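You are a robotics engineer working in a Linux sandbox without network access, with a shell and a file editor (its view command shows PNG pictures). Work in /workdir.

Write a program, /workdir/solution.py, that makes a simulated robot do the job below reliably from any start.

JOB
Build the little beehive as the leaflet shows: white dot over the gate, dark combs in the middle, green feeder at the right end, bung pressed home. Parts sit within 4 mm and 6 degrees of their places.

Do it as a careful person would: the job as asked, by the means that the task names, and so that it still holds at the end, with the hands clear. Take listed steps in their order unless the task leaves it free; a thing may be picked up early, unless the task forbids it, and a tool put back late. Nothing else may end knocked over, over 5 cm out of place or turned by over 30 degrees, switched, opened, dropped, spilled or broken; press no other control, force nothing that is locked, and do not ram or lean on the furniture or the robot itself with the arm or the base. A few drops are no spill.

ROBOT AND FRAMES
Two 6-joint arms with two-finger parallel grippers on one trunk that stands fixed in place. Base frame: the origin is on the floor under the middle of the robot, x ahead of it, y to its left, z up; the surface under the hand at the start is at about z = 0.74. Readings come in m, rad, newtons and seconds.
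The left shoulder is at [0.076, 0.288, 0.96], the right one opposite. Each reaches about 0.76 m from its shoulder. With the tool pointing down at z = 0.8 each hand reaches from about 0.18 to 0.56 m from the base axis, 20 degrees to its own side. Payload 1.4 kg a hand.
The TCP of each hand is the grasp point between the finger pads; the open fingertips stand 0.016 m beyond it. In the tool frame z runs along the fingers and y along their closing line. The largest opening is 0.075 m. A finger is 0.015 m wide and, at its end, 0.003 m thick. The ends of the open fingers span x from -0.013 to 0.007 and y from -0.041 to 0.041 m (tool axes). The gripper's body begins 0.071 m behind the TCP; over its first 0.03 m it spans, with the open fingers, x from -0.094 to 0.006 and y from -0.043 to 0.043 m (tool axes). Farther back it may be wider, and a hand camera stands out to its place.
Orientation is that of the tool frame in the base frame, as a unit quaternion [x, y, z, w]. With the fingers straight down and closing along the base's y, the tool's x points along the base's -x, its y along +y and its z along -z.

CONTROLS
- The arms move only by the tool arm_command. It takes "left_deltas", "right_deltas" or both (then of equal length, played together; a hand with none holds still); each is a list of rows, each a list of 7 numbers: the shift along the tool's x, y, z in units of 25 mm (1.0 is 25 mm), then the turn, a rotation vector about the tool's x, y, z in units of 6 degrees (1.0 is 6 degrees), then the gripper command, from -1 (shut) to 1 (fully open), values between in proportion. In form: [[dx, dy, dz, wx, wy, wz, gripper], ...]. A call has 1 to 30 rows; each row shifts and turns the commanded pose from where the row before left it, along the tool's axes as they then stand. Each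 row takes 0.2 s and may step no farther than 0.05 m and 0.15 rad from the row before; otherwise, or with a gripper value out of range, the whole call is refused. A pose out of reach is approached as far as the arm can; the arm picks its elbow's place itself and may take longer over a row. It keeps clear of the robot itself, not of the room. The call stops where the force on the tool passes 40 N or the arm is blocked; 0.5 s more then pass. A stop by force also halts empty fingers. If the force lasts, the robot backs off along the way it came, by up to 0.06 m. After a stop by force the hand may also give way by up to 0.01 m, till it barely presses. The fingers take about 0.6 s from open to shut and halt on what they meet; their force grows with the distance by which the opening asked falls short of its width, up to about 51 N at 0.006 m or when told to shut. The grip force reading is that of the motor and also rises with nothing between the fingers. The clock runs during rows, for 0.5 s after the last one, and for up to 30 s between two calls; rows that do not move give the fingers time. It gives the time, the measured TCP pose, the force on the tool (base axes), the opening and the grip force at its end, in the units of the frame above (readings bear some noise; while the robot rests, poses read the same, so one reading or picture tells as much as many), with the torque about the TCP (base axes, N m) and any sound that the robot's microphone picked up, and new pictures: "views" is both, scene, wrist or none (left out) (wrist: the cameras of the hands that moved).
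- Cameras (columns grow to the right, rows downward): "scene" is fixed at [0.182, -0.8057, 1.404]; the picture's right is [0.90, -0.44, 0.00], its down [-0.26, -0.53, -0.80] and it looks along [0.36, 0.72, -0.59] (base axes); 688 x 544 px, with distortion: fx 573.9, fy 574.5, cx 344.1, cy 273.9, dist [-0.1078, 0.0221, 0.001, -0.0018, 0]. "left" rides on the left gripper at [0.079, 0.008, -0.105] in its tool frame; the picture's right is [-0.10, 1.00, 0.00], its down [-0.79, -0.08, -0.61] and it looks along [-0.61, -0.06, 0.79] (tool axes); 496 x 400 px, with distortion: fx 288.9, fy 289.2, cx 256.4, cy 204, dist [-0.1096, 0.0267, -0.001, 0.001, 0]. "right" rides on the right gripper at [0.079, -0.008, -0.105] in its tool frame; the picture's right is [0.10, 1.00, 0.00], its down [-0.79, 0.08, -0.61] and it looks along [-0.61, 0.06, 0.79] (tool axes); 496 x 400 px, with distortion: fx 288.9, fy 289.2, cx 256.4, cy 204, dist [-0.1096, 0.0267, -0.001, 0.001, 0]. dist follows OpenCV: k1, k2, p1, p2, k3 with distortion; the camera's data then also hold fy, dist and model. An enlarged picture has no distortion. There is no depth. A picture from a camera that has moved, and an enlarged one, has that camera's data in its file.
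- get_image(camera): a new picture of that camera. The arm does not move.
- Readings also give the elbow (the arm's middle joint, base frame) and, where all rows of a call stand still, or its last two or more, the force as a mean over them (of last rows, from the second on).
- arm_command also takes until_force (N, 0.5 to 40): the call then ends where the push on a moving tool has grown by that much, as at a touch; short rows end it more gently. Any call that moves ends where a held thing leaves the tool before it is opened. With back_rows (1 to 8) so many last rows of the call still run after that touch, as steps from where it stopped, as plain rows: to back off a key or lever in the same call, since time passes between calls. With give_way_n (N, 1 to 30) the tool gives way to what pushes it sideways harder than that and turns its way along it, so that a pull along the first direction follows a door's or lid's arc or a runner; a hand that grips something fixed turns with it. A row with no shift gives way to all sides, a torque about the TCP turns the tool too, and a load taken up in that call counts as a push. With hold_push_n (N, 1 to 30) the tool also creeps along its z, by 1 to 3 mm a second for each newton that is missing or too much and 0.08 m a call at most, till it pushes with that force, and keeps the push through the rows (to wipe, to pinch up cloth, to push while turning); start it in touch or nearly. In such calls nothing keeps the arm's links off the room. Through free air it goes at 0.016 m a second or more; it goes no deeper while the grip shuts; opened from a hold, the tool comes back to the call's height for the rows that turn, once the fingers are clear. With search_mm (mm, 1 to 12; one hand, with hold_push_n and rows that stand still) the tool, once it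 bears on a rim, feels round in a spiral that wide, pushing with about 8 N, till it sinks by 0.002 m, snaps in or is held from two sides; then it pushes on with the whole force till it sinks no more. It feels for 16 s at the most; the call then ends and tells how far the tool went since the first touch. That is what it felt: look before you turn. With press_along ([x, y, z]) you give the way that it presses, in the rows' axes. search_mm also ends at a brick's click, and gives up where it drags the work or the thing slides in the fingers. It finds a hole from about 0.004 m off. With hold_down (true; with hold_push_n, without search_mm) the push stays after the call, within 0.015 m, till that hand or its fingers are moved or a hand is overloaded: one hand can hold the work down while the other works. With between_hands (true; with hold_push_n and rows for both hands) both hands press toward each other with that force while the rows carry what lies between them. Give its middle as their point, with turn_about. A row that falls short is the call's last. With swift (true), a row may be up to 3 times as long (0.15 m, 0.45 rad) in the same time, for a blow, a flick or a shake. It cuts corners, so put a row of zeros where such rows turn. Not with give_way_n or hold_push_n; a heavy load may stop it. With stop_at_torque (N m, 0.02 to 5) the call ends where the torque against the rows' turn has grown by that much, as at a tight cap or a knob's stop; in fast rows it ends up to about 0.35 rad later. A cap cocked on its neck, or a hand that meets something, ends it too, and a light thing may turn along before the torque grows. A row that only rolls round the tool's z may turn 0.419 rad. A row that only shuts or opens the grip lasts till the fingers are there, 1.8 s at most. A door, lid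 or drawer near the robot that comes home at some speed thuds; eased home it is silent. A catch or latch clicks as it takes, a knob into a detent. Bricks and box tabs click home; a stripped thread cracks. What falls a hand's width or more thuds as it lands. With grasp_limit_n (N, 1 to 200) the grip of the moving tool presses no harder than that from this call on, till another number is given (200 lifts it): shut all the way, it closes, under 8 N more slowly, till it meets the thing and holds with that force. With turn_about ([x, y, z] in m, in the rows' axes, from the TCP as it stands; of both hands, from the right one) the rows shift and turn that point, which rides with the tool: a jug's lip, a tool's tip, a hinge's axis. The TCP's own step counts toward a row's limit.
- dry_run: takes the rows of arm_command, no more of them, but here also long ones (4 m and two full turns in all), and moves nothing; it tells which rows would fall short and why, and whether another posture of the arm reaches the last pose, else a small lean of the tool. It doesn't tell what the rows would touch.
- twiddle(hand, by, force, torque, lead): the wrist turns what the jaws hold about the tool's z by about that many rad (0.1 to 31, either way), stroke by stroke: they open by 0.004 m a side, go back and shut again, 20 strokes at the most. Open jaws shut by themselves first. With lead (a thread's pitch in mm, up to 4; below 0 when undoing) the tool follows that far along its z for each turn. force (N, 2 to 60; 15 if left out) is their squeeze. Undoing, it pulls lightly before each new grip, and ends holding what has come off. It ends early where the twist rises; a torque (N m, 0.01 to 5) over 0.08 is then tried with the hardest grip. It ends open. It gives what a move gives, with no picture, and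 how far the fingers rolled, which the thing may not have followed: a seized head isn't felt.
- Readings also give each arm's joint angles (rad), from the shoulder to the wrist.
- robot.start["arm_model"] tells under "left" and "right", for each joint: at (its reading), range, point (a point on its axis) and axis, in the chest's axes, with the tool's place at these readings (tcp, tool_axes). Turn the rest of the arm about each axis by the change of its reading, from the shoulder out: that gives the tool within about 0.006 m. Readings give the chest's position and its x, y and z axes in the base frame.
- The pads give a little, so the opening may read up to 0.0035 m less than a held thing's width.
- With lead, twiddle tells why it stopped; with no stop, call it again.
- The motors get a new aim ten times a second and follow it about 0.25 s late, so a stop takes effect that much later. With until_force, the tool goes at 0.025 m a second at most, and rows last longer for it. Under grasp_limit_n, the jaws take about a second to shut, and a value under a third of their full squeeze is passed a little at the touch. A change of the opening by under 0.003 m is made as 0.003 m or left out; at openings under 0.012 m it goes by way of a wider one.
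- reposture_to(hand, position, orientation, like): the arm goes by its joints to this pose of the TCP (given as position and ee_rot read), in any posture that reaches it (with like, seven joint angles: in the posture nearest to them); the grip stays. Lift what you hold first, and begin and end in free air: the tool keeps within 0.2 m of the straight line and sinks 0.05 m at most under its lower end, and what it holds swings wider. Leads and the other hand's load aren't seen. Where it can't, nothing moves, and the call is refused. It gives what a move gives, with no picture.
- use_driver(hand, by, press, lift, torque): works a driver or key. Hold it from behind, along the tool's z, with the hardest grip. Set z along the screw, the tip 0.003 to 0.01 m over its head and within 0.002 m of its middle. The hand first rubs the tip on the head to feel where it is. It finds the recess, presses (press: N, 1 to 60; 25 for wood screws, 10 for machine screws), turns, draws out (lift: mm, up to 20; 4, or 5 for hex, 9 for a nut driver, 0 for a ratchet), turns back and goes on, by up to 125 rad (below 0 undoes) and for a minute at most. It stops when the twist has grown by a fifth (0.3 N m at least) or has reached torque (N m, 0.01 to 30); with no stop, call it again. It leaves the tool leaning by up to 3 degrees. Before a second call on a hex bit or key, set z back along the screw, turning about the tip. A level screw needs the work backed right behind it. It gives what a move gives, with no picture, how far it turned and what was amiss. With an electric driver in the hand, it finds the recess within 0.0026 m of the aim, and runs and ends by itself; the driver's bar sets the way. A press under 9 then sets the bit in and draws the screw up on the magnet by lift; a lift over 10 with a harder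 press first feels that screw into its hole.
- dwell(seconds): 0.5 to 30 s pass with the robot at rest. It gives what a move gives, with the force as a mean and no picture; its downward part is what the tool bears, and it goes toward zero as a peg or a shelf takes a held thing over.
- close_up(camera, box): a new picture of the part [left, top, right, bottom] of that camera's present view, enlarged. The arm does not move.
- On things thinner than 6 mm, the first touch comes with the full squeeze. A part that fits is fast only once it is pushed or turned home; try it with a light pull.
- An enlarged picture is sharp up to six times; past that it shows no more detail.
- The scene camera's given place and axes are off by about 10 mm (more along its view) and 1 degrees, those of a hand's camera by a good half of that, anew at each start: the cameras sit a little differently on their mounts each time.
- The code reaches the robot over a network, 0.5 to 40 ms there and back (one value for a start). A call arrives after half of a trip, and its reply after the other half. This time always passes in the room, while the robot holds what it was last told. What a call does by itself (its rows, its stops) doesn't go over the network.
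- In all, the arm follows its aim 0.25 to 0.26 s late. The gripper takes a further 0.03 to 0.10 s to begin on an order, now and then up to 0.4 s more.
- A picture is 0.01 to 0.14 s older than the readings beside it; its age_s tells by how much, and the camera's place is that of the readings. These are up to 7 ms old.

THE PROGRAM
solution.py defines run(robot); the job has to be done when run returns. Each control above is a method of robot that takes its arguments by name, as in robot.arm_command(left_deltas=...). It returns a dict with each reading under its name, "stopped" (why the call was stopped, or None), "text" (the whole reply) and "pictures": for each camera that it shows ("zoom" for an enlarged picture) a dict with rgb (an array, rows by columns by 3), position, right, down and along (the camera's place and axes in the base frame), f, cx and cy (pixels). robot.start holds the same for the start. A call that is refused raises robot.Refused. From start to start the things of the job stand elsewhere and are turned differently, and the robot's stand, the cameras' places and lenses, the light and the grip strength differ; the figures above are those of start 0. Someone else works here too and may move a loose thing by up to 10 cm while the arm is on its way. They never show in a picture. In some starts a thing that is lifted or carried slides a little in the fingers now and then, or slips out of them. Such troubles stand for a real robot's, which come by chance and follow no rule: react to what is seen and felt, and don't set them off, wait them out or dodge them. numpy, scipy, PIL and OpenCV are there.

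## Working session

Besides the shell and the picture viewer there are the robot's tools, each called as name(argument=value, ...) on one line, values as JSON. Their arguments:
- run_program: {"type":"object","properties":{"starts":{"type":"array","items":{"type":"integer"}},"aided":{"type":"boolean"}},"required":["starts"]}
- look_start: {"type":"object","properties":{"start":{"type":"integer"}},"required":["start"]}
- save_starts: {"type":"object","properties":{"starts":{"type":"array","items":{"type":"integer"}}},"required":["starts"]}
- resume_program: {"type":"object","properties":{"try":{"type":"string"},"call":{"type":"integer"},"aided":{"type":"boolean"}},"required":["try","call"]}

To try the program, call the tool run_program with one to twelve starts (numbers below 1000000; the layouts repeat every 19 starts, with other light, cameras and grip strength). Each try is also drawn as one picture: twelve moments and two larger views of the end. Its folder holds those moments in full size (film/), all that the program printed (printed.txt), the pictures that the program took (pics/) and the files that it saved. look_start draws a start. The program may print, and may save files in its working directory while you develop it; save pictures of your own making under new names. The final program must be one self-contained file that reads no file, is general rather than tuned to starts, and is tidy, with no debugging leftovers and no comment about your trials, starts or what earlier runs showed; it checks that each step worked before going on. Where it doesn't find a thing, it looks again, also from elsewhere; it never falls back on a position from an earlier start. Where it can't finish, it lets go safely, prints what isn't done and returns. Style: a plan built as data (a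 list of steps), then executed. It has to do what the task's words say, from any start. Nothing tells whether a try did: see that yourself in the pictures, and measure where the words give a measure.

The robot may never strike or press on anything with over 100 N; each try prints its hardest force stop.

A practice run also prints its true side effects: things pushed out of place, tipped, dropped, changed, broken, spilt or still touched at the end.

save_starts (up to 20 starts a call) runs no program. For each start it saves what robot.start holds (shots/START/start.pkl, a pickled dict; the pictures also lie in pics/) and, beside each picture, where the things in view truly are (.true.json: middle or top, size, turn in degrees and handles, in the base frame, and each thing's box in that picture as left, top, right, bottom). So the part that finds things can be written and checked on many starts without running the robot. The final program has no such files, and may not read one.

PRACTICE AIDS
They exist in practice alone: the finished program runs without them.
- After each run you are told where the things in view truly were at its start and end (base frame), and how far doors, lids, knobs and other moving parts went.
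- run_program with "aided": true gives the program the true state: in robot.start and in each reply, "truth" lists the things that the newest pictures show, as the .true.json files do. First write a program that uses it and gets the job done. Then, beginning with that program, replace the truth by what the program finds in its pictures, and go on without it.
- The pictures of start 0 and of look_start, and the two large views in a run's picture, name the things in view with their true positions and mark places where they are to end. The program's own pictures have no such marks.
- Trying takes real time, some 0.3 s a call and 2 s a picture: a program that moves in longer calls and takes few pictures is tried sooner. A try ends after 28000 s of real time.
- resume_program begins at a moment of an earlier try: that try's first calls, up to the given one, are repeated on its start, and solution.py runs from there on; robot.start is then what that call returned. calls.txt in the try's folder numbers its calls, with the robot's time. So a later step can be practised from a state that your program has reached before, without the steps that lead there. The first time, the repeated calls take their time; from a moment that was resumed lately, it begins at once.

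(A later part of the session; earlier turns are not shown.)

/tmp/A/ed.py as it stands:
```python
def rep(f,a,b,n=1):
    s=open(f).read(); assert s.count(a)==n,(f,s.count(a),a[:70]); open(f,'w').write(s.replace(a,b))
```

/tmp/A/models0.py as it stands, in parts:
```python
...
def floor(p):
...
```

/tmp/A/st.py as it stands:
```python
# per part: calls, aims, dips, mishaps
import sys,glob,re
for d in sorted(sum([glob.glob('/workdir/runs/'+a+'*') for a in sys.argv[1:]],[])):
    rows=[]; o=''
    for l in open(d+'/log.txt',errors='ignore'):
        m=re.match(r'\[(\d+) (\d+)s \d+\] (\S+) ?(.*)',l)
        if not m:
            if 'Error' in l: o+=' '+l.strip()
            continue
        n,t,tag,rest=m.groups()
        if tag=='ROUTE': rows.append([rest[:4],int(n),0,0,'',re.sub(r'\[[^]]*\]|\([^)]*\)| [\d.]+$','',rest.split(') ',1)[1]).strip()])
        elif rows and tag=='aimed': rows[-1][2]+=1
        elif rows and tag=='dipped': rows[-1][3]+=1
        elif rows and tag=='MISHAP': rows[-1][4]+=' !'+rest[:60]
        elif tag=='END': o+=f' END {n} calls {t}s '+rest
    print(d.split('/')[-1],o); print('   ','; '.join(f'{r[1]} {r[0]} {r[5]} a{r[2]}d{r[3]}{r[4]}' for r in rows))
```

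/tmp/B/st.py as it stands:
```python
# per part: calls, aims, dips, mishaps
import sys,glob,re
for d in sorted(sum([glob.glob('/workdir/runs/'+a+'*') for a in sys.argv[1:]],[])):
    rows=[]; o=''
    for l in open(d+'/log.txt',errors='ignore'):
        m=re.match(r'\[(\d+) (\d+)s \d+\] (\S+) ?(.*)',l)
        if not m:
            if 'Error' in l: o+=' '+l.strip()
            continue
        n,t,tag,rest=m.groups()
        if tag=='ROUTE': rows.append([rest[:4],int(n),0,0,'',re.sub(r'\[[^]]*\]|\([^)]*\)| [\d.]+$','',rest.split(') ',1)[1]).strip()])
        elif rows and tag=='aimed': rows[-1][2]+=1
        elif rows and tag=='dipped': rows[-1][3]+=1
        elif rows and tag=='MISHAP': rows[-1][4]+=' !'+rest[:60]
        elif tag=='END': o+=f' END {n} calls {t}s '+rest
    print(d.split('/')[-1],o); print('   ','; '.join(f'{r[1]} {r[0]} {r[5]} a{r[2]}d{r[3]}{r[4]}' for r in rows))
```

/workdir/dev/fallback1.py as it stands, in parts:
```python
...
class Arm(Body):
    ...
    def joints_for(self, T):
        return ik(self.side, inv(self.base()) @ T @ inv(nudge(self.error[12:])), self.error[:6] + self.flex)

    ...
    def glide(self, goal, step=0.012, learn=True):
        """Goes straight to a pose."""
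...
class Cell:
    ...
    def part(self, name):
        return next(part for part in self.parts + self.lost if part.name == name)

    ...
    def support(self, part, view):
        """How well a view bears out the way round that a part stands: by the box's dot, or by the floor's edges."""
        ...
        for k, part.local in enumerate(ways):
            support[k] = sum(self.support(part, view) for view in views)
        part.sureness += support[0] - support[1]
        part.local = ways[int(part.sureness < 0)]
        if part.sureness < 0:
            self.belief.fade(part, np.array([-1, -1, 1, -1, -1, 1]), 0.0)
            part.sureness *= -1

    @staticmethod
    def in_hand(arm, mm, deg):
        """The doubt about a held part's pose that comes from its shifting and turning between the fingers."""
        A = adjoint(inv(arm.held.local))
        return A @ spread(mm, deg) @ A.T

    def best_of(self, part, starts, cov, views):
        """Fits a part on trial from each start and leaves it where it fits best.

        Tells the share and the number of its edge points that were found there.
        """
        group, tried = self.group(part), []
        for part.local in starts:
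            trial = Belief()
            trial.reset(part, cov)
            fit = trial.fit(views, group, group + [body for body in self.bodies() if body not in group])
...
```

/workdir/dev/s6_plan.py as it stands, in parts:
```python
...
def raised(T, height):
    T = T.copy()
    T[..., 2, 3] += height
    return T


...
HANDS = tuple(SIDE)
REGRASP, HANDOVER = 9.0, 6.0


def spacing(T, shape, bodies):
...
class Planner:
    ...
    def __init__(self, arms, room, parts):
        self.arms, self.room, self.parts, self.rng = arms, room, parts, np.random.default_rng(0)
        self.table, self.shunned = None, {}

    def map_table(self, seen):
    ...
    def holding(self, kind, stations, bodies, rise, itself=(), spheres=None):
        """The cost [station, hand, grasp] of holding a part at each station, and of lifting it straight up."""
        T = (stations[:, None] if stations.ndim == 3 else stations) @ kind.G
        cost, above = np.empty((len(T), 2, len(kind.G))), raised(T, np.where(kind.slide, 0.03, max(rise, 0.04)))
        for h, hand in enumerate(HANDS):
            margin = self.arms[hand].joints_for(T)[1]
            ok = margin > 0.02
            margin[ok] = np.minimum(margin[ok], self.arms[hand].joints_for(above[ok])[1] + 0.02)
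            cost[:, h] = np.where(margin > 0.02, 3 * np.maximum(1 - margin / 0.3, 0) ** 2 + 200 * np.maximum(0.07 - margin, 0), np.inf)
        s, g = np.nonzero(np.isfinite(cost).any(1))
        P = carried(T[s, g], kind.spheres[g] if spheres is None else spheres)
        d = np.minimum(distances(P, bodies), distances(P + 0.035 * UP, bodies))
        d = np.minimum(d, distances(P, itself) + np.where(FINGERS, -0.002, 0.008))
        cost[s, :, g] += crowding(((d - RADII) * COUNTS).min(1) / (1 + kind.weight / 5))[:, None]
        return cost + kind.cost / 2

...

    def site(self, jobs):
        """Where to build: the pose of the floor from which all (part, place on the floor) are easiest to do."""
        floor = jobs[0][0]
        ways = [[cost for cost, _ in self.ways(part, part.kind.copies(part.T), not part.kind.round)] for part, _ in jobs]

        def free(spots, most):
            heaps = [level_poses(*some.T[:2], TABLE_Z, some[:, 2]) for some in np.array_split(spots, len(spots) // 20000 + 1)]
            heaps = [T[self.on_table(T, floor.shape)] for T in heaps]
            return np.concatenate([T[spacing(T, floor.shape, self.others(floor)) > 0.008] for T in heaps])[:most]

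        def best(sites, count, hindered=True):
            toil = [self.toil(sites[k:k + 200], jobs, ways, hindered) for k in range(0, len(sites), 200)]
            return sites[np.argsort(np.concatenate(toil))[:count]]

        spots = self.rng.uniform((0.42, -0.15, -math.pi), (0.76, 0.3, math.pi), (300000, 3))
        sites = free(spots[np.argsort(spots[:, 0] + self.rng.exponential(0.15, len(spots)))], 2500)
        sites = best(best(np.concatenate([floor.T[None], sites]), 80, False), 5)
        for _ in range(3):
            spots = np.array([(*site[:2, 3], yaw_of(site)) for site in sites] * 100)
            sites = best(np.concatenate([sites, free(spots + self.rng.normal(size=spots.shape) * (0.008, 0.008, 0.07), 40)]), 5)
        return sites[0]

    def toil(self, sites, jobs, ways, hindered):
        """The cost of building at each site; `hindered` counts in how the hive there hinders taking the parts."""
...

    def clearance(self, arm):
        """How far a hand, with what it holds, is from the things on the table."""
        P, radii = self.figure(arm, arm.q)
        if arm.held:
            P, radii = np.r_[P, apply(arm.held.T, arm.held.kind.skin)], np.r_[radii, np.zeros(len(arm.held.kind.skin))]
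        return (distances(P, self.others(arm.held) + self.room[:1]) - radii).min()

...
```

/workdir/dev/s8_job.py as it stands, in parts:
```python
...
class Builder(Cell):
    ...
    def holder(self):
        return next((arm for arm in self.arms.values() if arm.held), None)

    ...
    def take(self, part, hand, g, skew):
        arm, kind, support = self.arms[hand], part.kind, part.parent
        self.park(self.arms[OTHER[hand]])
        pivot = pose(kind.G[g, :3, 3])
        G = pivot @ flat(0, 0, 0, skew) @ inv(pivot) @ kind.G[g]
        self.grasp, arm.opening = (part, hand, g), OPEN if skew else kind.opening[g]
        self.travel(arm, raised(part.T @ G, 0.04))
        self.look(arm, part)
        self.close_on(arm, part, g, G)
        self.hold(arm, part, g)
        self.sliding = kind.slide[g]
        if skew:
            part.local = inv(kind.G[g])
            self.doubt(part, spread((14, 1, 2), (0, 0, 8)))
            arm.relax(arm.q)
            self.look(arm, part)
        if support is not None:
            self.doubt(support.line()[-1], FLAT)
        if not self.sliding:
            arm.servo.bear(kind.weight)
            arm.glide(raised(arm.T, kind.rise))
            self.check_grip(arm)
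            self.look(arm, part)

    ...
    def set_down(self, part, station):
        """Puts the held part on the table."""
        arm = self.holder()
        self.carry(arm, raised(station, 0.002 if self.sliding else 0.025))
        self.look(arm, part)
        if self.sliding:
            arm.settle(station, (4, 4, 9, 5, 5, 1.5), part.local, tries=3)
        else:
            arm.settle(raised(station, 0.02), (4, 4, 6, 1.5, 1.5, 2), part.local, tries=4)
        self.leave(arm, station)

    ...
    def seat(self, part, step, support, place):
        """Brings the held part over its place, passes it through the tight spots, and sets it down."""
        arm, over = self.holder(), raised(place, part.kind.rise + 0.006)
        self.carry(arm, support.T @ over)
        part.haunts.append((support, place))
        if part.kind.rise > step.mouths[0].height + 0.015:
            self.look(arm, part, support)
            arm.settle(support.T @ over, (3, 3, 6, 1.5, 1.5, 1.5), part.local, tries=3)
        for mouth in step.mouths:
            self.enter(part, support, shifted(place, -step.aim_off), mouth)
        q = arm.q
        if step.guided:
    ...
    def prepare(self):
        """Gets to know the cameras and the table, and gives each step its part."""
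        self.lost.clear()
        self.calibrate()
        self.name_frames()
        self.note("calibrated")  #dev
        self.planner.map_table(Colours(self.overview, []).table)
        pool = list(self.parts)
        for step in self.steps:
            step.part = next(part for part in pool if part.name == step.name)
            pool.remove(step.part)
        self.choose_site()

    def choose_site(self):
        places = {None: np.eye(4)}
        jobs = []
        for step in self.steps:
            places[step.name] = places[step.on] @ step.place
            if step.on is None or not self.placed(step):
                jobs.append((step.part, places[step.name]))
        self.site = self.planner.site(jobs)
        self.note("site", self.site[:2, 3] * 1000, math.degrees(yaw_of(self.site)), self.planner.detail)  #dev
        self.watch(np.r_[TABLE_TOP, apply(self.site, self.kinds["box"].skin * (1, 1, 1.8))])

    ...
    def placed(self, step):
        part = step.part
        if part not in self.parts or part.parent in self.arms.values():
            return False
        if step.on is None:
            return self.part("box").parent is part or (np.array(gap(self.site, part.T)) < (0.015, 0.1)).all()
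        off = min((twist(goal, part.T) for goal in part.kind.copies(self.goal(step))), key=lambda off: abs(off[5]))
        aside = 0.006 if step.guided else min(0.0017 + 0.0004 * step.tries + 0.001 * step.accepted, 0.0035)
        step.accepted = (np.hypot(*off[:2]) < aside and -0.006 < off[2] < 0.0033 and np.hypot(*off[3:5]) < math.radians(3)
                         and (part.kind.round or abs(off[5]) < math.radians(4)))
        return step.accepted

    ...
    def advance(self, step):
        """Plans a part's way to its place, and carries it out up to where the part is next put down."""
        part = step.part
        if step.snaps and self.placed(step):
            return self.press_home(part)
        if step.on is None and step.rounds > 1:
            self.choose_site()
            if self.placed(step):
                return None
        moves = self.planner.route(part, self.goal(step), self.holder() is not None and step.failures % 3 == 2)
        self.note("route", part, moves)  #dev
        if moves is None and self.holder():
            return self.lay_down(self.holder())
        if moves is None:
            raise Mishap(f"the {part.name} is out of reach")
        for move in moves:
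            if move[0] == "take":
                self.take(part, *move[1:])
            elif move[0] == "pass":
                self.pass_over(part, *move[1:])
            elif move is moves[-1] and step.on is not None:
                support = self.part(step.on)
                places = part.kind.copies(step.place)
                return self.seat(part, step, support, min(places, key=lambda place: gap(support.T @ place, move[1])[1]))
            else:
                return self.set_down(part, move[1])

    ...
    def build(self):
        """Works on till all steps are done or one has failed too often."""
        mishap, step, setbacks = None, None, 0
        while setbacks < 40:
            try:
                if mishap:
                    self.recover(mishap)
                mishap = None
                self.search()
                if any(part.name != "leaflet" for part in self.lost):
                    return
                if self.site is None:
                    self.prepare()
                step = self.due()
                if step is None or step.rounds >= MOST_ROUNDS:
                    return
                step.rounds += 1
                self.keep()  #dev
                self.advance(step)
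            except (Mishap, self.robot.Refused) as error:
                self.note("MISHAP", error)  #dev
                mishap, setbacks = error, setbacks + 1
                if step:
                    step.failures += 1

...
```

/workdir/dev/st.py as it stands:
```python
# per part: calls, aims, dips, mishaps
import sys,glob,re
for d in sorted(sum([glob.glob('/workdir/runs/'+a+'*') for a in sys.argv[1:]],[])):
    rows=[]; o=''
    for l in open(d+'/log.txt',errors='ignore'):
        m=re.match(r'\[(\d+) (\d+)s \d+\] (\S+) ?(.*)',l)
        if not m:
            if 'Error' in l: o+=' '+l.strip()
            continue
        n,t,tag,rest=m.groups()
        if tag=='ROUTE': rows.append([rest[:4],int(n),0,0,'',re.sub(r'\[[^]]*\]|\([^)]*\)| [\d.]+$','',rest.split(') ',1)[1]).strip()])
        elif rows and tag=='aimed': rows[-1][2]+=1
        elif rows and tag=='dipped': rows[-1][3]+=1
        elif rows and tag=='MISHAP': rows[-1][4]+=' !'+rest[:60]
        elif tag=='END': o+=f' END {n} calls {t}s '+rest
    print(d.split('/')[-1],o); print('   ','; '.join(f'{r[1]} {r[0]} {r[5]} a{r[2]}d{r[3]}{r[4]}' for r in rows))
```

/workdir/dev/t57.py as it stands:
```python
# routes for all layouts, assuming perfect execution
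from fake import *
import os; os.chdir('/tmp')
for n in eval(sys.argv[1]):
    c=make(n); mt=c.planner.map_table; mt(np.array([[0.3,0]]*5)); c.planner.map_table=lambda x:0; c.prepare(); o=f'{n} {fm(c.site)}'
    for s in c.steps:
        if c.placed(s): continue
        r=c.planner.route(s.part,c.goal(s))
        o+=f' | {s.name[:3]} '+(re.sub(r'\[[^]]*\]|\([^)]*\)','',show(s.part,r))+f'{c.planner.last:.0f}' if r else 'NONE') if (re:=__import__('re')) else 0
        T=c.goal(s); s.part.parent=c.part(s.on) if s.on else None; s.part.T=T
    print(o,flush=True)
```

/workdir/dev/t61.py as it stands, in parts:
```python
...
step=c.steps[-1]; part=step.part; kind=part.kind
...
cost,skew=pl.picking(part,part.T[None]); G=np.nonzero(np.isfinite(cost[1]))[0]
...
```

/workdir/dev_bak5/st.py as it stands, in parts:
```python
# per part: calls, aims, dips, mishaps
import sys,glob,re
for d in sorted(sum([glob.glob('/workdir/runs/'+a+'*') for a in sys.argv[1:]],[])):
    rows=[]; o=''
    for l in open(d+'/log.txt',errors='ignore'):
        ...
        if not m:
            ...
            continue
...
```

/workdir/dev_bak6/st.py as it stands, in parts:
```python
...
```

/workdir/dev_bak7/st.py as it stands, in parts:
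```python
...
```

```bash
cd /workdir/dev; export OMP_NUM_THREADS=1 OPENBLAS_NUM_THREADS=1; cat > /tmp/e1.py <<'EOF'
from ed import rep
rep('s6_plan.py','''        cost, above = np.empty((len(T), 2, len(kind.G))), raised(T, np.where(kind.slide, 0.03, max(rise, 0.04)))
        for h, hand in enumerate(HANDS):
            margin = self.arms[hand].joints_for(T)[1]
            ok = margin > 0.02
            margin[ok] = np.minimum(margin[ok], self.arms[hand].joints_for(above[ok])[1] + 0.02)
            cost[:, h] = np.where(margin > 0.02, 3 * np.maximum(1 - margin / 0.3, 0) ** 2 + 200 * np.maximum(0.07 - margin, 0), np.inf)
''','''        cost = np.empty((len(T), 2, len(kind.G)))
        above, barely = (raised(T, np.where(kind.slide, 0.03, max(height, 0.04))) for height in (rise, rise - SKIMP))
        for h, arm in enumerate(self.arms.values()):
            margin = arm.joints_for(T)[1]
            ok = margin > 0.02
            margin[ok] = np.minimum(margin[ok], arm.joints_for(above[ok])[1] + 0.02)
            cost[:, h] = np.where(margin > 0.02, 3 * np.maximum(1 - margin / 0.3, 0) ** 2 + 200 * np.maximum(0.07 - margin, 0), np.inf)
            short = ok & (margin <= 0.02)
            cost[:, h][short] = np.where(arm.joints_for(barely[short])[1] > 0, 20, np.inf)
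''')
rep('s6_plan.py','''REGRASP, HANDOVER = 9.0, 6.0
''','''REGRASP, HANDOVER = 9.0, 6.0
SKIMP = 0.015  # by how much less than usual a part may be lifted at the end of an arm's reach
''')
rep('s6_plan.py','''        self.table, self.shunned = None, {}
''','''        self.table, self.shunned, self.least_toil = None, {}, -np.inf
''')
rep('s6_plan.py','''        def free(spots, most):''','''        if self.toil(floor.T[None], jobs, ways, True) < self.least_toil + 4:
            return floor.T

        def free(spots, most):''')
rep('s6_plan.py','''(0.008, 0.008, 0.07), 40)]), 5)
        return sites[0]
''','''(0.008, 0.008, 0.07), 40)]), 5)
        self.least_toil = self.toil(sites[:1], jobs, ways, True)[0]
        return sites[0]
''')
rep('s6_plan.py','''not part.kind.round)] for part, _ in jobs]

        if self.toil''','''not part.kind.round)] for part, _ in jobs]
        if self.toil''')
rep('s6_plan.py','''    def clearance(self, arm):''','''    @staticmethod
    def headroom(arm, T, height):
        """How far a hand is to rise straight up from a pose: that high, or as little less as its reach asks."""
        heights = np.linspace(height, height - SKIMP - 0.005, 9)
        margin = arm.joints_for(np.array([raised(T, each) for each in heights]))[1]
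        return heights[np.minimum(margin, 0).argmax()]

    def clearance(self, arm):''')
rep('s8_job.py','''            arm.glide(raised(arm.T, kind.rise))
''','''            arm.glide(raised(arm.T, self.planner.headroom(arm, arm.T, kind.rise)))
''')
rep('s8_job.py','''        arm, over = self.holder(), raised(place, part.kind.rise + 0.006)
''','''        arm = self.holder()
        over = raised(place, self.planner.headroom(arm, support.T @ place @ inv(part.local), part.kind.rise + 0.006))
''')
rep('s8_job.py','''< (0.015, 0.1)).all()''','''< (0.004 * step.rounds + 0.002, 0.02 * step.rounds + 0.01)).all()''')
EOF
PYTHONPATH=. python3 /tmp/e1.py; cat ed.py; python3 t61.py /workdir/runs/032_start1004/state491.pkl | grep place
```

```text
def rep(f,a,b,n=1):
    s=open(f).read(); assert s.count(a)==n,(f,s.count(a),a[:70]); open(f,'w').write(s.replace(a,b))
place [[('70x32h0', 22), ('70sx24h0', 3)], [('70x-32h1', 22), ('70sx-24h1', 3)]]
place L [[], []]
```

```bash
cd /workdir/dev; export OMP_NUM_THREADS=1 OPENBLAS_NUM_THREADS=1; cat > /tmp/e1.py <<'EOF'
from ed import rep
rep('s8_job.py','''            return self.part("box").parent is part or (np.array(gap(self.site, part.T)) < (0.004 * step.rounds + 0.002, 0.02 * step.rounds + 0.01)).all()''',
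'''            return self.part("box").parent is part or (self.site is not None and np.less(gap(self.site, part.T), (0.007, 0.04)).all())''')
rep('s8_job.py','''            pool.remove(step.part)
        self.choose_site()

    def choose_site(self):
''','''            pool.remove(step.part)

    def choose_site(self, leeway):
''')
rep('s8_job.py','''self.planner.site(jobs)''','''self.planner.site(jobs, leeway)''')
rep('s8_job.py','''        if step.on is None and step.rounds > 1:
            self.choose_site()
''','''        if step.on is None:
            self.choose_site(2 * step.rounds)
''')
rep('s8_job.py','''                if self.site is None:
                    self.prepare()''','''                if self.steps[0].part is None:
                    self.prepare()''')
rep('s6_plan.py','''    def site(self, jobs):
        """Where to build: the pose of the floor from which all (part, place on the floor) are easiest to do."""''','''    def site(self, jobs, leeway):
        """Where to build: the pose of the floor from which all (part, place on the floor) are easiest to do.

        The floor may stay where it is if that costs no more than `leeway` over the site that was chosen before.
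        """''')
rep('s6_plan.py','''self.least_toil + 4:''','''self.least_toil + leeway:''')
rep('t57.py',"c.prepare(); o=","c.prepare(); c.choose_site(0); o=")
EOF
PYTHONPATH=. python3 /tmp/e1.py; grep -n "self.site" s8_job.py; time python3 t57.py "[16,3]"; ./lg.sh 032_start1005 348 385
```

```text
59:        self.steps, self.site, self.sliding, self.grasp, self.taken = steps, None, False, None, None
301:        self.site = self.planner.site(jobs, leeway)
302:        self.note("site", self.site[:2, 3] * 1000, math.degrees(yaw_of(self.site)), self.planner.detail)  #dev
303:        self.watch(np.r_[TABLE_TOP, apply(self.site, self.kinds["box"].skin * (1, 1, 1.8))])
306:        return self.site if step.on is None else self.part(step.on).T @ step.place
313:            return self.part("box").parent is part or (self.site is not None and np.less(gap(self.site, part.T), (0.007, 0.04)).all())
16 (643,15,740,-113) | flo l35s>1 | gat l12>r54>13 | box l70>l70>24 | com l62>5 | com r70>7 | fou l62>2 | fou r45=l54>10 | fou r70>4 | fee r62>2 | cro l54>3 | bun l54>2 | roo r70~50>14
3 (658,19,740,135) | flo l45s>l54s>14 | gat l54>4 | box l62>6 | com r62>3 | com r62>3 | fou r62>4 | fou r62>3 | fou r62>2 | fee r54>2 | cro l54>3 | bun l54>1 | roo r70=l62>13
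[348 726s 1189] left [-1.  -1.7  0.4 -0.  -0.   0.7] | err [ 0.3 -0.3  0.4] t0
[348 726s 1189] ROUTE bung (435,2,740,10) r54[-7 -3]>(642,-6,879,15) 1.3
[355 755s 1235] at grasp [ 1.2  0.9  0.4  0.2 -0.3  0.1]
[366 773s 1283] aimed [0.9] [ 0.9 -0.3  7.4  0.1  0.3 -0. ] | err [-0.   0.  -0.1] t0
[367 776s 1287] dipped [ -1.5   0.5 -11.4  -0.2   2.    0.1] | err [ 0.9  0.6 -1. ] t2
[374 784s 1304] left [ 0.2  0.   0.2  0.3 -0.1  0. ] | err [-0.1 -0.1 -0.3] t0
[377 787s 1310] over 0.6849296009847278 [ 0.1 -1.2 -9.1  0.2 -1.  -0.2]
[378 790s 1313] touch [-0.7 -1.6 -0.5  0.4 -1.4 -0.3] | err [-0.2 -0.1 -0.3] t0
[379 793s 1319] REPLY {'heard': 'snap'}
[379 793s 1319] MISHAP stopped in row 15 (right hand): the arm was blocked (hand on something outside); the commanded pose is now the measured one
[381 797s 1324] ROUTE roof (704,-337,739,80) r54[-16   0]~-50=(350,-60,920,80)l62[32  0]>(640,-7,856,135) 20.6
real	0m57.711s
user	0m55.989s
sys	0m1.672s
```

```bash
cd /workdir/runs; grep -H "MISHAP" 0[12][0-9]_*/log.txt 03*/log.txt | grep -i "left the tool\|slipped" | cut -c1-140; ls -d 0[23]*_start* | wc -l; cd ../dev; python3 st.py 027 028 029 030 031 | cut -c1-420
```

```text
016_start39/log.txt:[335 610s 759] MISHAP stopped in row 5 (left hand): the held thing left the tool; the commanded pose is now the measured
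016_start42/log.txt:[442 704s 863] MISHAP stopped in row 5 (left hand): the held thing left the tool; the commanded pose is now the measured
020_start55/log.txt:[125 279s 283] MISHAP stopped in row 10 (left hand): the held thing left the tool; the commanded pose is now the measure
020_start55/log.txt:[138 311s 307] MISHAP stopped in row 7 (left hand): the held thing left the tool; the commanded pose is now the measured
021_start73/log.txt:[113 246s 295] MISHAP stopped in row 5 (left hand): the held thing left the tool; the commanded pose is now the measured
023_start62/log.txt:[719 1266s 1593] MISHAP stopped in row 5 (left hand): the held thing left the tool; the commanded pose is now the measur
023_start62/log.txt:[721 1280s 1605] MISHAP the crown board slipped out
023_start64/log.txt:[428 816s 961] MISHAP stopped in row 8 (left hand): the held thing left the tool; the commanded pose is now the measured
023_start66/log.txt:[197 442s 617] MISHAP stopped in row 5 (right hand): the held thing left the tool; the commanded pose is now the measure
023_start66/log.txt:[339 705s 941] MISHAP stopped in row 8 (left hand): the held thing left the tool; the commanded pose is now the measured
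030_start72/log.txt:[111 271s 333] MISHAP stopped in row 8 (right hand): the held thing left the tool; the commanded pose is now the measure
032_start1013/log.txt:[130 350s 344] MISHAP stopped in row 7 (right hand): the held thing left the tool; the commanded pose is now the measu
47
027_start105  if s.short: raise SystemError SystemError
    
027_start106  if s.short: raise SystemError SystemError
    
027_start109  if s.short: raise SystemError SystemError
    
027_start117  if s.short: raise SystemError SystemError
    
027_start119  if s.short: raise SystemError SystemError
    
027_start134  if s.short: raise SystemError SystemError
    
027_start143  if s.short: raise SystemError SystemError
    
027_start145  if s.short: raise SystemError SystemError
    
027_start157  if s.short: raise SystemError SystemError
    
027_start62  if s.short: raise SystemError SystemError
    
028_start143  if s.short: raise SystemError SystemError
    
028_start145  if s.short: raise SystemError SystemError
    
028_start62  if s.short: raise SystemError SystemError
    
028_start66  if s.short: raise SystemError SystemError
    
029_start145  END 273 calls 476s ['floor', 'gate', 'box', 'comb', 'comb', 'foundation', 'foundation', 'foundation', 'feeder', 'crown board', 'bung', 'roof']
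    32 floo l35s> a0d0; 53 gate l54> a0d0 !the floor is not where it was; 71 gate NONE a0d0; 78 floo l35s>l25s> a0d0; 95 floo l25s>l25s> a0d0; 118 floo l25s>l25s> a0d0; 135 floo l25s>l25s> a0d0; 152 floo l25s>l25s> a0d0; 169 floo l25s>l25s> a0d0; 185 floo l25s>l25s> a0d0; 201 floo l25s>l25s> a0d0; 218 floo l25s>l25s> a0d0; 235 floo l25s>l25s> a0d0; 255 floo l25s>l25s> a0d0
029_start65  END 445 calls 889s []
    31 floo l35s>l45s> a0d0; 51 floo l45> a0d0; 69 gate r45> a1d2; 102 box  l62> a1d1; 137 comb r54> a2d3; 169 comb r54> a2d2; 198 foun r45> a2d2; 227 foun r54> a2d2; 256 foun r54> a2d3; 288 feed r54> a2d2; 316 crow l54> a1d1; 344 bung r54> a1d1; 382 roof r70=l62> a4d2
029_start68  END 398 calls 789s []
    30 floo l12s> a0d0; 51 gate l12> a1d1; 74 box  l35> a1d1; 101 comb r45> a2d2; 135 comb r45> a2d3; 168 foun r62> a2d3; 203 foun r54> a2d2; 237 foun r35> a2d2; 269 feed r35> a2d2; 299 crow l35> a1d1; 325 bung l35> a1d1; 360 roof r62~15> a2d2
029_start70  END 423 calls 854s []
    31 floo r25s> a0d0; 50 gate r25> a1d2; 83 box  l62> a1d1; 117 comb r54> a2d2; 150 comb r45> a2d3; 181 foun r62> a2d3; 216 foun r54> a2d3; 245 foun r45> a2d3; 276 feed r35> a2d2; 308 crow l54> a1d1; 337 bung r45> a1d1; 381 roof r70~-15> a3d3
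029_start71 
    
029_start72  END 475 calls 952s []
    30 floo l35s> a0d0; 51 gate l12> a1d1; 76 box  l45> a1d1; 103 comb r54> a2d3; 142 comb r45> a2d2; 173 foun r70> a3d5; 215 foun r62> a2d2; 245 foun r45> a2d2; 277 feed r35> a2d2; 311 crow l35> a2d1; 341 bung l35> a0d0 !the fingers did not get to the bung; 357 bung r45> a0d0 !the fingers did not get to the bung; 372 bung l45> a1d1; 405 crow l35> a1d1; 439 roof r70~-28> a2d2
030_start119  END 441 calls 944s []
    37 floo l25s> a0d0; 53 gate l35> a1d1; 77 box  l35> a1d1; 104 comb r54> a2d2; 139 comb r54> a2d3; 169 foun r62> a2d2; 203 foun r62> a2d2; 234 foun r54> a2d2; 263 feed r54> a2d2; 292 crow l45> a1d1; 318 bung l54> a1d1; 359 crow l45> a1d1; 384 roof r54=l70> a2d2
030_start145  END 459 calls 928s []
    31 floo l35s> a0d0; 53 gate l45> a1d1; 80 box  l54> a1d1; 109 comb r54> a2d3; 142 comb r54> a2d2; 172 foun r54> a3d3; 210 foun r54> a2d3; 247 foun r54> a2d2; 279 feed r54> a2d2; 311 crow l45> a2d1; 344 bung l45> a1d2; 372 crow l45> a1d1; 402 roof r70~15=l45> a2d2
030_start62  END 459 calls 913s []
    44 floo l25s> a0d0; 64 gate l35> a1d1; 88 box  l35> a1d1; 114 comb r54> a2d2; 146 comb r54> a2d3; 175 foun r62> a2d3; 212 foun r54> a2d2; 242 foun r54> a2d3; 277 feed r54> a2d2; 308 crow l45> a1d1; 335 bung l54> a1d1; 372 roof r54=l70> a3d3; 430 roof l70> a2d2
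030_start71  END 417 calls 831s []
    36 floo l12s> a0d0; 58 gate l12> a1d2; 84 box  l12> a1d1; 111 comb r54> a2d2; 149 comb r45> a2d2; 181 foun r62> a2d2; 213 foun r54> a2d2; 245 foun r35> a2d2; 277 feed r35> a2d2; 305 crow l35> a1d1; 330 bung l35> a1d1; 369 roof r62~15> a3d2
030_start72  END 213 calls 462s ['comb', 'comb', 'foundation', 'foundation', 'foundation', 'feeder', 'crown board', 'bung', 'roof']
    30 floo l25s> a0d0; 49 gate l25> a1d1; 76 box  l45> a1d1; 102 comb r54> a0d0 !stopped in row 8 (right hand): the held thing left the tool;; 115 comb r45> a0d0 !the fingers did not get to the comb; 126 comb r62> a0d0 !the fingers did not get to the comb; 137 comb r45> a0d0 !the fingers did not get to the comb; 147 comb r54> a0d0 !the fingers did not get to the comb; 158 comb r70> a0d0 !the fingers did not get to t
030_start75  END 455 calls 907s []
    30 floo l45s> a0d0; 51 gate l54> a2d4; 91 box  l54> a1d1; 117 comb r54> a3d2; 152 comb r54> a3d3; 186 foun r62> a0d0 !out of reach; 202 foun > a0d0 !out of reach; 202 foun >r70> a0d0; 212 foun r70> a2d3; 248 foun r62> a3d2; 289 foun r45> a2d2; 318 feed r45> a2d2; 347 crow l54> a0d0 !the crown board is not where it was; 357 crow l54> a1d1; 383 bung r45> a1d1; 422 roof r70~15> a2d2Traceback (most recent call last):
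  File "/workdir/dev/st.py", line 5, in <module>
    for l in open(d+'/log.txt',errors='ignore'):
             ~~~~^^^^^^^^^^^^^^^^^^^^^^^^^^^^^^
FileNotFoundError: [Errno 2] No such file or directory: '/workdir/runs/031_start1004/log.txt'
```

```bash
cd /workdir/runs; for f in 016_start39 016_start42 020_start55 021_start73 023_start62 023_start64 023_start66 030_start72 032_start1013; do echo == $f; grep "ROUTE\|MISHAP" $f/log.txt | grep -B1 -A2 "left the tool" | cut -c1-130; done
```

```text
== 016_start39
[328 592s 741] ROUTE crown board (461,280,740,91) l25[0 0]>(479,-7,867,89) 0.3
[335 610s 759] MISHAP stopped in row 5 (left hand): the held thing left the tool; the commanded pose is now the measured one
[340 622s 772] ROUTE crown board (462,280,740,89) l25[0 0]>(479,-6,868,89) 0.3
[366 665s 830] ROUTE bung (355,-34,740,14) r45[0 0]>(479,-7,880,88) 0.9
== 016_start42
[431 671s 841] ROUTE crown board (473,388,739,100) l45[0 0]>(589,30,868,122) 0.9
[442 704s 863] MISHAP stopped in row 5 (left hand): the held thing left the tool; the commanded pose is now the measured one
[447 714s 873] ROUTE crown board (477,389,740,102) l45[0 0]>(589,30,868,122) 0.9
[476 764s 924] ROUTE bung (440,-3,740,-17) l45[0 0]>(589,28,878,-98) 0.9
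== 020_start55
[113 256s 263] ROUTE box (707,371,740,11) l45[-34 -66]>(633,-37,758,-72) 1.6
[125 279s 283] MISHAP stopped in row 10 (left hand): the held thing left the tool; the commanded pose is now the measured one
[130 292s 294] ROUTE box (704,268,740,5) l62[-34 -66]>(633,-37,758,-72) 2.5
[138 311s 307] MISHAP stopped in row 7 (left hand): the held thing left the tool; the commanded pose is now the measured one
[143 324s 318] ROUTE box (698,270,740,6) l35[-68 -66]>(633,-37,758,-72) 3.6
[170 367s 363] ROUTE comb (467,-415,748,93) r45[ 0 14]>(627,-21,769,108) 1.1
== 021_start73
[108 238s 283] ROUTE box (695,456,782,4) >(733,483,740,5)l54[-34 -66]>(691,8,758,-63) 12.4
[113 246s 295] MISHAP stopped in row 5 (left hand): the held thing left the tool; the commanded pose is now the measured one
[118 259s 306] ROUTE box (739,484,740,6) l62[-34 -66]>(691,8,758,-63) 3.5
[127 281s 322] MISHAP stopped in row 8 (left hand): the arm was blocked; the commanded pose is now the measured one
== 023_start62
[709 1238s 1573] ROUTE crown board (406,336,740,87) l45[5 4]>(594,34,866,105) 1.0
[719 1266s 1593] MISHAP stopped in row 5 (left hand): the held thing left the tool; the commanded pose is now the measured one
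[719 1266s 1593] ROUTE crown board (411,338,773,87) >(594,34,866,105) 0.5
[721 1280s 1605] MISHAP the crown board slipped out
== 023_start64
[416 793s 945] ROUTE roof (658,-129,739,103) l70[32  0]~15>(560,183,856,103) 8.0
[428 816s 961] MISHAP stopped in row 8 (left hand): the held thing left the tool; the commanded pose is now the measured one
[434 832s 973] ROUTE roof (658,-127,740,117) l70[32  0]>(560,183,856,103) 6.8
== 023_start66
[190 423s 598] ROUTE foundation (386,-266,749,94) r62[ 0 14]>(636,29,770,159) 9.7
[197 442s 617] MISHAP stopped in row 5 (right hand): the held thing left the tool; the commanded pose is now the measured one
[202 452s 629] ROUTE foundation (390,-269,743,94) r62[ 0 14]>(636,29,770,159) 13.4
[233 509s 694] ROUTE foundation (384,-225,749,94) r62[0 0]>(606,40,770,159) 3.1
--
[327 670s 903] ROUTE crown board (362,378,739,92) l35[4 2]>(558,58,868,159) 0.5
[339 705s 941] MISHAP stopped in row 8 (left hand): the held thing left the tool; the commanded pose is now the measured one
[344 716s 952] ROUTE crown board (389,364,740,95) l35[-4  0]>(558,58,868,-21) 0.5
[366 759s 998] ROUTE bung (364,41,740,16) l35[-4  2]>(558,58,879,-21) 0.5
== 030_start72
[102 242s 315] ROUTE comb (453,-406,749,85) r54[0 0]>(548,12,769,165) 1.3
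[111 271s 333] MISHAP stopped in row 8 (right hand): the held thing left the tool; the commanded pose is now the measured one
[115 279s 341] ROUTE comb (455,-404,747,86) r45[ 0 28]>(550,13,769,165) 2.8
[125 300s 358] MISHAP the fingers did not get to the comb
== 032_start1013
[120 320s 313] ROUTE comb (405,-367,749,90) r54[ 0 28]>(623,39,769,104) 2.2
[130 350s 344] MISHAP stopped in row 7 (right hand): the held thing left the tool; the commanded pose is now the measured one
[134 357s 358] ROUTE comb (412,-374,744,91) r62[0 0]>(624,39,769,104) 3.7
[165 413s 460] ROUTE comb (406,-202,749,90) r54[ 0 14]>(632,5,769,104) 1.6
```

run_program(starts=[2011,1998,2000,2001,2002,2003], aided=true)

```text
start 2011: the program ran to its end; ended at 1180 s after 567 calls; force stops 0; side effects: none; picture: runs/033_start2011/film.png
truly, at the start (base frame, m): hive floor middle [0.697, 0.105, 0.758], turned -96.0 degrees; entrance gate middle [0.533, 0.147, 0.765], turned -95.0 degrees; hive box middle [0.723, 0.486, 0.795], turned 74.0 degrees; foundation frame middle [0.534, -0.143, 0.797], turned -98.0 degrees; foundation frame middle [0.517, -0.265, 0.797], turned -98.0 degrees; comb frame middle [0.528, -0.184, 0.797], turned -98.0 degrees; comb frame middle [0.506, -0.346, 0.797], turned -98.0 degrees; foundation frame middle [0.512, -0.306, 0.797], turned -98.0 degrees; frame feeder middle [0.523, -0.225, 0.797], turned -98.0 degrees; crown board middle [0.512, 0.395, 0.752], turned -91.0 degrees; hive roof middle [0.749, -0.342, 0.785], turned -84.0 degrees; cork bung middle [0.5, 0.026, 0.755], turned 134.0 degrees; frame rack middle [0.52, -0.245, 0.789], turned -98.0 degrees; gate block middle [0.533, 0.147, 0.748], turned -95.0 degrees
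truly, at the end (base frame, m): hive floor middle [0.652, 0.026, 0.758], turned -114.0 degrees; entrance gate middle [0.59, 0.053, 0.778], turned 66.0 degrees; hive box middle [0.668, 0.02, 0.813], turned -114.0 degrees; crown board middle [0.669, 0.02, 0.88], turned -114.0 degrees; hive roof middle [0.855, -0.388, 0.785], turned -55.0 degrees; cork bung middle [0.669, 0.02, 0.893], turned 97.0 degrees; frame rack middle [0.521, -0.245, 0.789], turned -98.0 degrees; gate block middle [0.533, 0.147, 0.748], turned -95.0 degrees
Not done: roof

start 1998: the program ran to its end; ended at 937 s after 465 calls; force stops 0; side effects: none; picture: runs/033_start1998/film.png
truly, at the start (base frame, m): hive floor middle [0.652, 0.007, 0.758], turned -95.0 degrees; entrance gate middle [0.479, 0.104, 0.765], turned -86.0 degrees; hive box middle [0.699, 0.39, 0.795], turned 89.0 degrees; foundation frame middle [0.451, -0.131, 0.797], turned -90.0 degrees; foundation frame middle [0.45, -0.254, 0.797], turned -90.0 degrees; comb frame middle [0.45, -0.172, 0.797], turned -90.0 degrees; comb frame middle [0.449, -0.336, 0.797], turned -90.0 degrees; foundation frame middle [0.449, -0.295, 0.797], turned -90.0 degrees; frame feeder middle [0.45, -0.213, 0.797], turned -90.0 degrees; crown board middle [0.504, 0.386, 0.752], turned -103.0 degrees; hive roof middle [0.819, -0.305, 0.785], turned -2.0 degrees; cork bung middle [0.402, -0.002, 0.755], turned -117.0 degrees; frame rack middle [0.45, -0.233, 0.789], turned -90.0 degrees; gate block middle [0.479, 0.104, 0.748], turned -86.0 degrees
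truly, at the end (base frame, m): hive floor middle [0.607, -0.03, 0.758], turned 131.0 degrees; hive box middle [0.594, -0.042, 0.813], turned 131.0 degrees; hive roof middle [0.595, -0.041, 0.901], turned 130.0 degrees; frame rack middle [0.452, -0.233, 0.789], turned -90.0 degrees; gate block middle [0.479, 0.104, 0.748], turned -86.0 degrees
The beehive is built.

start 2000: the program ran to its end; ended at 894 s after 429 calls; force stops 0; side effects: none; picture: runs/033_start2000/film.png
truly, at the start (base frame, m): hive floor middle [0.615, 0.051, 0.758], turned -88.0 degrees; entrance gate middle [0.426, 0.059, 0.765], turned -83.0 degrees; hive box middle [0.61, 0.371, 0.795], turned -83.0 degrees; foundation frame middle [0.422, -0.15, 0.797], turned -96.0 degrees; foundation frame middle [0.409, -0.272, 0.797], turned -96.0 degrees; comb frame middle [0.418, -0.191, 0.797], turned -96.0 degrees; comb frame middle [0.4, -0.354, 0.797], turned -96.0 degrees; foundation frame middle [0.405, -0.313, 0.797], turned -96.0 degrees; frame feeder middle [0.413, -0.232, 0.797], turned -96.0 degrees; crown board middle [0.415, 0.339, 0.752], turned -94.0 degrees; hive roof middle [0.657, -0.375, 0.785], turned 124.0 degrees; cork bung middle [0.431, -0.026, 0.755], turned -151.0 degrees; gate block middle [0.426, 0.059, 0.748], turned -83.0 degrees; frame rack middle [0.411, -0.252, 0.789], turned -96.0 degrees
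truly, at the end (base frame, m): hive floor middle [0.581, 0.009, 0.758], turned -75.0 degrees; entrance gate middle [0.516, -0.009, 0.778], turned -75.0 degrees; hive box middle [0.597, 0.013, 0.813], turned -76.0 degrees; hive roof middle [0.598, 0.013, 0.901], turned -76.0 degrees; frame rack middle [0.415, -0.252, 0.789], turned -96.0 degrees
The beehive is built.

start 2001: the program ran to its end; ended at 921 s after 440 calls; force stops 0; side effects: none; picture: runs/033_start2001/film.png
truly, at the start (base frame, m): hive floor middle [0.616, 0.04, 0.758], turned -83.0 degrees; entrance gate middle [0.446, 0.116, 0.765], turned -87.0 degrees; hive box middle [0.707, 0.456, 0.795], turned 13.0 degrees; foundation frame middle [0.403, -0.16, 0.797], turned -90.0 degrees; foundation frame middle [0.403, -0.283, 0.797], turned -90.0 degrees; comb frame middle [0.403, -0.201, 0.797], turned -90.0 degrees; comb frame middle [0.403, -0.365, 0.797], turned -90.0 degrees; foundation frame middle [0.403, -0.324, 0.797], turned -90.0 degrees; frame feeder middle [0.403, -0.242, 0.797], turned -90.0 degrees; crown board middle [0.462, 0.406, 0.752], turned -82.0 degrees; hive roof middle [0.6, -0.27, 0.785], turned -79.0 degrees; cork bung middle [0.42, -0.024, 0.755], turned -63.0 degrees; frame rack middle [0.403, -0.262, 0.789], turned -90.0 degrees; gate block middle [0.446, 0.116, 0.748], turned -87.0 degrees
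truly, at the end (base frame, m): hive floor middle [0.607, 0.017, 0.758], turned -77.0 degrees; entrance gate middle [0.541, 0.003, 0.778], turned -78.0 degrees; hive box middle [0.624, 0.021, 0.813], turned -77.0 degrees; hive roof middle [0.625, 0.02, 0.901], turned 102.0 degrees; frame rack middle [0.409, -0.262, 0.789], turned -89.0 degrees
The beehive is built.

start 2002: the program ran to its end; ended at 1070 s after 598 calls; force stops 0; side effects: none; picture: runs/033_start2002/film.png
truly, at the start (base frame, m): hive floor middle [0.581, 0.208, 0.758], turned -84.0 degrees; entrance gate middle [0.379, 0.235, 0.765], turned -93.0 degrees; hive box middle [0.669, 0.513, 0.795], turned -94.0 degrees; foundation frame middle [0.433, -0.017, 0.797], turned -87.0 degrees; foundation frame middle [0.439, -0.14, 0.797], turned -87.0 degrees; comb frame middle [0.435, -0.058, 0.797], turned -87.0 degrees; comb frame middle [0.444, -0.222, 0.797], turned -87.0 degrees; foundation frame middle [0.442, -0.181, 0.797], turned -87.0 degrees; frame feeder middle [0.437, -0.099, 0.797], turned -87.0 degrees; crown board middle [0.464, 0.574, 0.752], turned -107.0 degrees; hive roof middle [0.654, -0.131, 0.785], turned 103.0 degrees; cork bung middle [0.391, 0.064, 0.755], turned 34.0 degrees; gate block middle [0.379, 0.235, 0.748], turned -93.0 degrees; frame rack middle [0.438, -0.119, 0.789], turned -87.0 degrees
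truly, at the end (base frame, m): hive floor middle [0.533, 0.174, 0.758], turned -80.0 degrees; entrance gate middle [0.466, 0.162, 0.778], turned 100.0 degrees; hive box middle [0.55, 0.177, 0.813], turned -80.0 degrees; hive roof middle [0.551, 0.177, 0.901], turned 99.0 degrees; frame rack middle [0.439, -0.12, 0.789], turned -87.0 degrees; gate block middle [0.378, 0.235, 0.748], turned -93.0 degrees
The beehive is built.

start 2003: the program ran to its end; ended at 961 s after 482 calls; force stops 0; side effects: none; picture: runs/033_start2003/film.png
truly, at the start (base frame, m): hive floor middle [0.664, 0.054, 0.758], turned -88.0 degrees; entrance gate middle [0.48, 0.104, 0.765], turned -88.0 degrees; hive box middle [0.737, 0.383, 0.795], turned 59.0 degrees; foundation frame middle [0.526, -0.189, 0.797], turned -93.0 degrees; foundation frame middle [0.52, -0.312, 0.797], turned -93.0 degrees; comb frame middle [0.524, -0.23, 0.797], turned -93.0 degrees; comb frame middle [0.516, -0.394, 0.797], turned -93.0 degrees; foundation frame middle [0.518, -0.353, 0.797], turned -93.0 degrees; frame feeder middle [0.522, -0.271, 0.797], turned -93.0 degrees; crown board middle [0.528, 0.34, 0.752], turned -90.0 degrees; hive roof middle [0.785, -0.306, 0.785], turned 175.0 degrees; cork bung middle [0.478, -0.085, 0.755], turned 69.0 degrees; gate block middle [0.48, 0.104, 0.748], turned -88.0 degrees; frame rack middle [0.521, -0.292, 0.789], turned -93.0 degrees
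truly, at the end (base frame, m): hive floor middle [0.619, -0.025, 0.758], turned -44.0 degrees; entrance gate middle [0.572, -0.074, 0.778], turned -43.0 degrees; hive box middle [0.631, -0.012, 0.813], turned -44.0 degrees; hive roof middle [0.633, -0.014, 0.901], turned -44.0 degrees; frame rack middle [0.523, -0.293, 0.789], turned -93.0 degrees; gate block middle [0.481, 0.103, 0.748], turned -88.0 degrees
The beehive is built.
```

```bash
cd /workdir/dev; python3 st.py 033 | cut -c1-600; n=$(grep "ROUTE roof" ../runs/033_start2011/log.txt | head -1 | sed 's/\[\([0-9]*\).*/\1/'); echo $n; awk -v a=$n '{k=substr($1,2)+0; if(k>=a) print}' ../runs/033_start2011/log.txt | cut -c1-170 | head -50
```

```text
033_start1998  END 465 calls 937s []
    32 floo r45s>l45> a0d0; 50 floo l45> a0d0; 73 gate l54> a1d1; 99 box  l54> a1d1; 127 comb r45> a2d2; 162 comb r45> a2d2; 189 foun r45> a2d3; 225 foun r45> a2d3; 259 foun r45> a2d2; 286 feed r45> a2d2; 318 crow l45> a1d1; 345 bung r45> a0d0 !no free way; 347 bung r45> a1d1; 382 roof r70=l54> a3d2; 439 roof l54> a2d2
033_start2000  END 429 calls 894s []
    31 floo l25s> a0d0; 51 gate l35> a1d1; 75 box  l35> a1d1; 105 comb r54> a2d3; 136 comb r54> a2d2; 169 foun r62> a3d2; 203 foun r54> a2d2; 238 foun r54> a2d3; 270 feed r45> a2d2; 303 crow l45> a1d1; 330 bung l54> a1d1; 372 roof r54=l70> a3d2
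033_start2001  END 440 calls 921s []
    30 floo l25s> a0d0; 47 gate l35> a1d2; 75 box  l54> a1d1; 102 comb r54> a2d2; 142 comb r54> a2d2; 170 foun r62> a2d2; 202 foun r62> a2d2; 230 foun r54> a2d2; 260 feed r54> a2d2; 291 crow l45> a1d1; 323 bung l54> a1d1; 360 roof r45~-40=l70> a0d0 !stopped in row 3 (right hand): the held thing left the tool;; 380 roof r62~15=l70> a3d2
033_start2002  END 598 calls 1070s []
    36 floo l12s> a0d0; 55 gate l12> a1d1; 82 box  l45> a1d1; 109 comb r70> a13d14 !the comb does not go in; 229 comb > a6d9; 275 comb l25> a2d2; 310 comb l35> a6d10; 370 foun l62> a2d2; 402 foun l54> a2d2; 436 foun l35> a2d2; 468 feed l45> a2d3; 496 crow l25> a2d1; 524 bung l25> a1d1; 559 roof l70~15> a3d2
033_start2003  END 482 calls 961s []
    28 floo l35s>l45> a0d0; 45 floo l45> a0d0; 66 gate l54> a1d1; 92 box  l62> a1d1; 121 comb r54> a0d0 !stopped in row 6 (right hand): the held thing left the tool;; 136 comb r54> a3d4; 179 comb r54> a3d2; 214 foun r54> a2d3; 247 foun r54> a2d2; 277 foun r54> a2d2; 308 feed r54> a2d2; 344 crow l54> a1d1; 370 bung r54> a1d1; 413 roof r62=l62> a4d2
033_start2011  END 567 calls 1180s ['roof']
    34 floo l35s> a0d0; 53 floo l35s> a0d0; 71 gate l12>r54> a0d0; 91 gate r54> a1d1; 121 box  l62>l54>l62> a0d0; 144 box  l54>l62> a0d0; 165 box  l62> a1d1; 194 comb r45=l54> a2d2; 246 comb l62> a2d2; 277 foun r45=l62> a3d2; 331 foun r45=l54> a2d2; 381 foun l62> a2d2; 413 feed r62> a2d3; 446 crow l54> a0d0 !stopped in row 5 (left hand): the held thing left the tool; ; 464 crow l54> a1d1; 486 bung l62> a1d1 !stopped in row 15 (left hand): the arm was blocked (hand on ; 521 roof r70~50> a0d0 !the fingers missed the roof; 537 roof r70~50> a0d0 !the fingers missed the roof; 549 roof r70~50> a0d0 
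521
[521 1068s 1047] ROUTE roof (752,-343,739,96) r70[32  0]~50>(672,20,856,-114) 21.9
[528 1095s 1062]   o212  righ[ 2.1 -0.7  1.5  0.2  0.2 -0.1] 
[533 1105s 1067] at grasp [-0.3  0.6  0.9  0.5  0.3  0.1]
[534 1107s 1068] gap 0.0
[534 1107s 1068] MISHAP the fingers missed the roof
[537 1113s 1071] ROUTE roof (752,-343,739,96) r70[32  0]~50>(672,20,856,-114) 24.9
[540 1116s 1074]   o214 roo:0.2/256/0.1 roof[ 0.7 -9.1 -0.2 -1.6  1.1 -1.7] BAD roof
[540 1116s 1074]   o216  
[540 1116s 1075]   o218  righ[-2.8  1.3  2.2 -0.3  0.1 -0.2] roof[-25.4 -34.2   2.   -0.2   0.1  13.6] 
[545 1126s 1079] at grasp [-1.5 -0.3 -1.   0.   1.   0.2]
[546 1127s 1080] gap 0.0
[546 1127s 1080] MISHAP the fingers missed the roof
[549 1134s 1084] ROUTE roof (789,-364,741,110) r70[32  0]~50>(672,19,856,-114) 26.3
[552 1137s 1087]   o220 roo:0.3/225/0.1 roof[-1.  -8.9 -0.6 -1.1  1.  -2.7] BAD roof
[552 1137s 1087]   o222  
[552 1137s 1087]   o224  righ[-2.7  0.9  2.  -0.3  0.1 -0.2] roof[-27.3 -28.1   1.2   0.1   0.    9.8] 
[560 1152s 1095] at grasp [-0.3  0.2 -0.5 -0.3  1.5 -0.6]
[561 1154s 1096] gap 0.0
[561 1154s 1096] MISHAP the fingers missed the roof
[564 1160s 1100] ROUTE roof (825,-380,743,120) NONE 26.3
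[564 1160s 1100] MISHAP the roof is out of reach
[564 1160s 1100] ROUTE roof (825,-380,743,120) NONE 26.3
[564 1160s 1100] MISHAP the roof is out of reach
[564 1160s 1100] ROUTE roof (825,-380,743,120) NONE 26.3
[564 1160s 1100] MISHAP the roof is out of reach
[564 1160s 1101] ROUTE roof (825,-380,743,120) NONE 26.3
[564 1160s 1101] MISHAP the roof is out of reach
[564 1160s 1101] ROUTE roof (825,-380,743,120) NONE 26.3
[564 1160s 1101] MISHAP the roof is out of reach
[564 1160s 1102] ROUTE roof (825,-380,743,120) NONE 26.3
[564 1160s 1102] MISHAP the roof is out of reach
[564 1160s 1102] ROUTE roof (825,-380,743,120) NONE 26.3
[564 1160s 1102] MISHAP the roof is out of reach
[564 1160s 1103] ROUTE roof (825,-380,743,120) NONE 26.3
[564 1160s 1103] MISHAP the roof is out of reach
[564 1160s 1104] ROUTE roof (825,-380,743,120) NONE 26.3
[564 1160s 1104] MISHAP the roof is out of reach
[567 1180s 1114] END ['roof']
[567 1180s 1114] robot calls took 912
```

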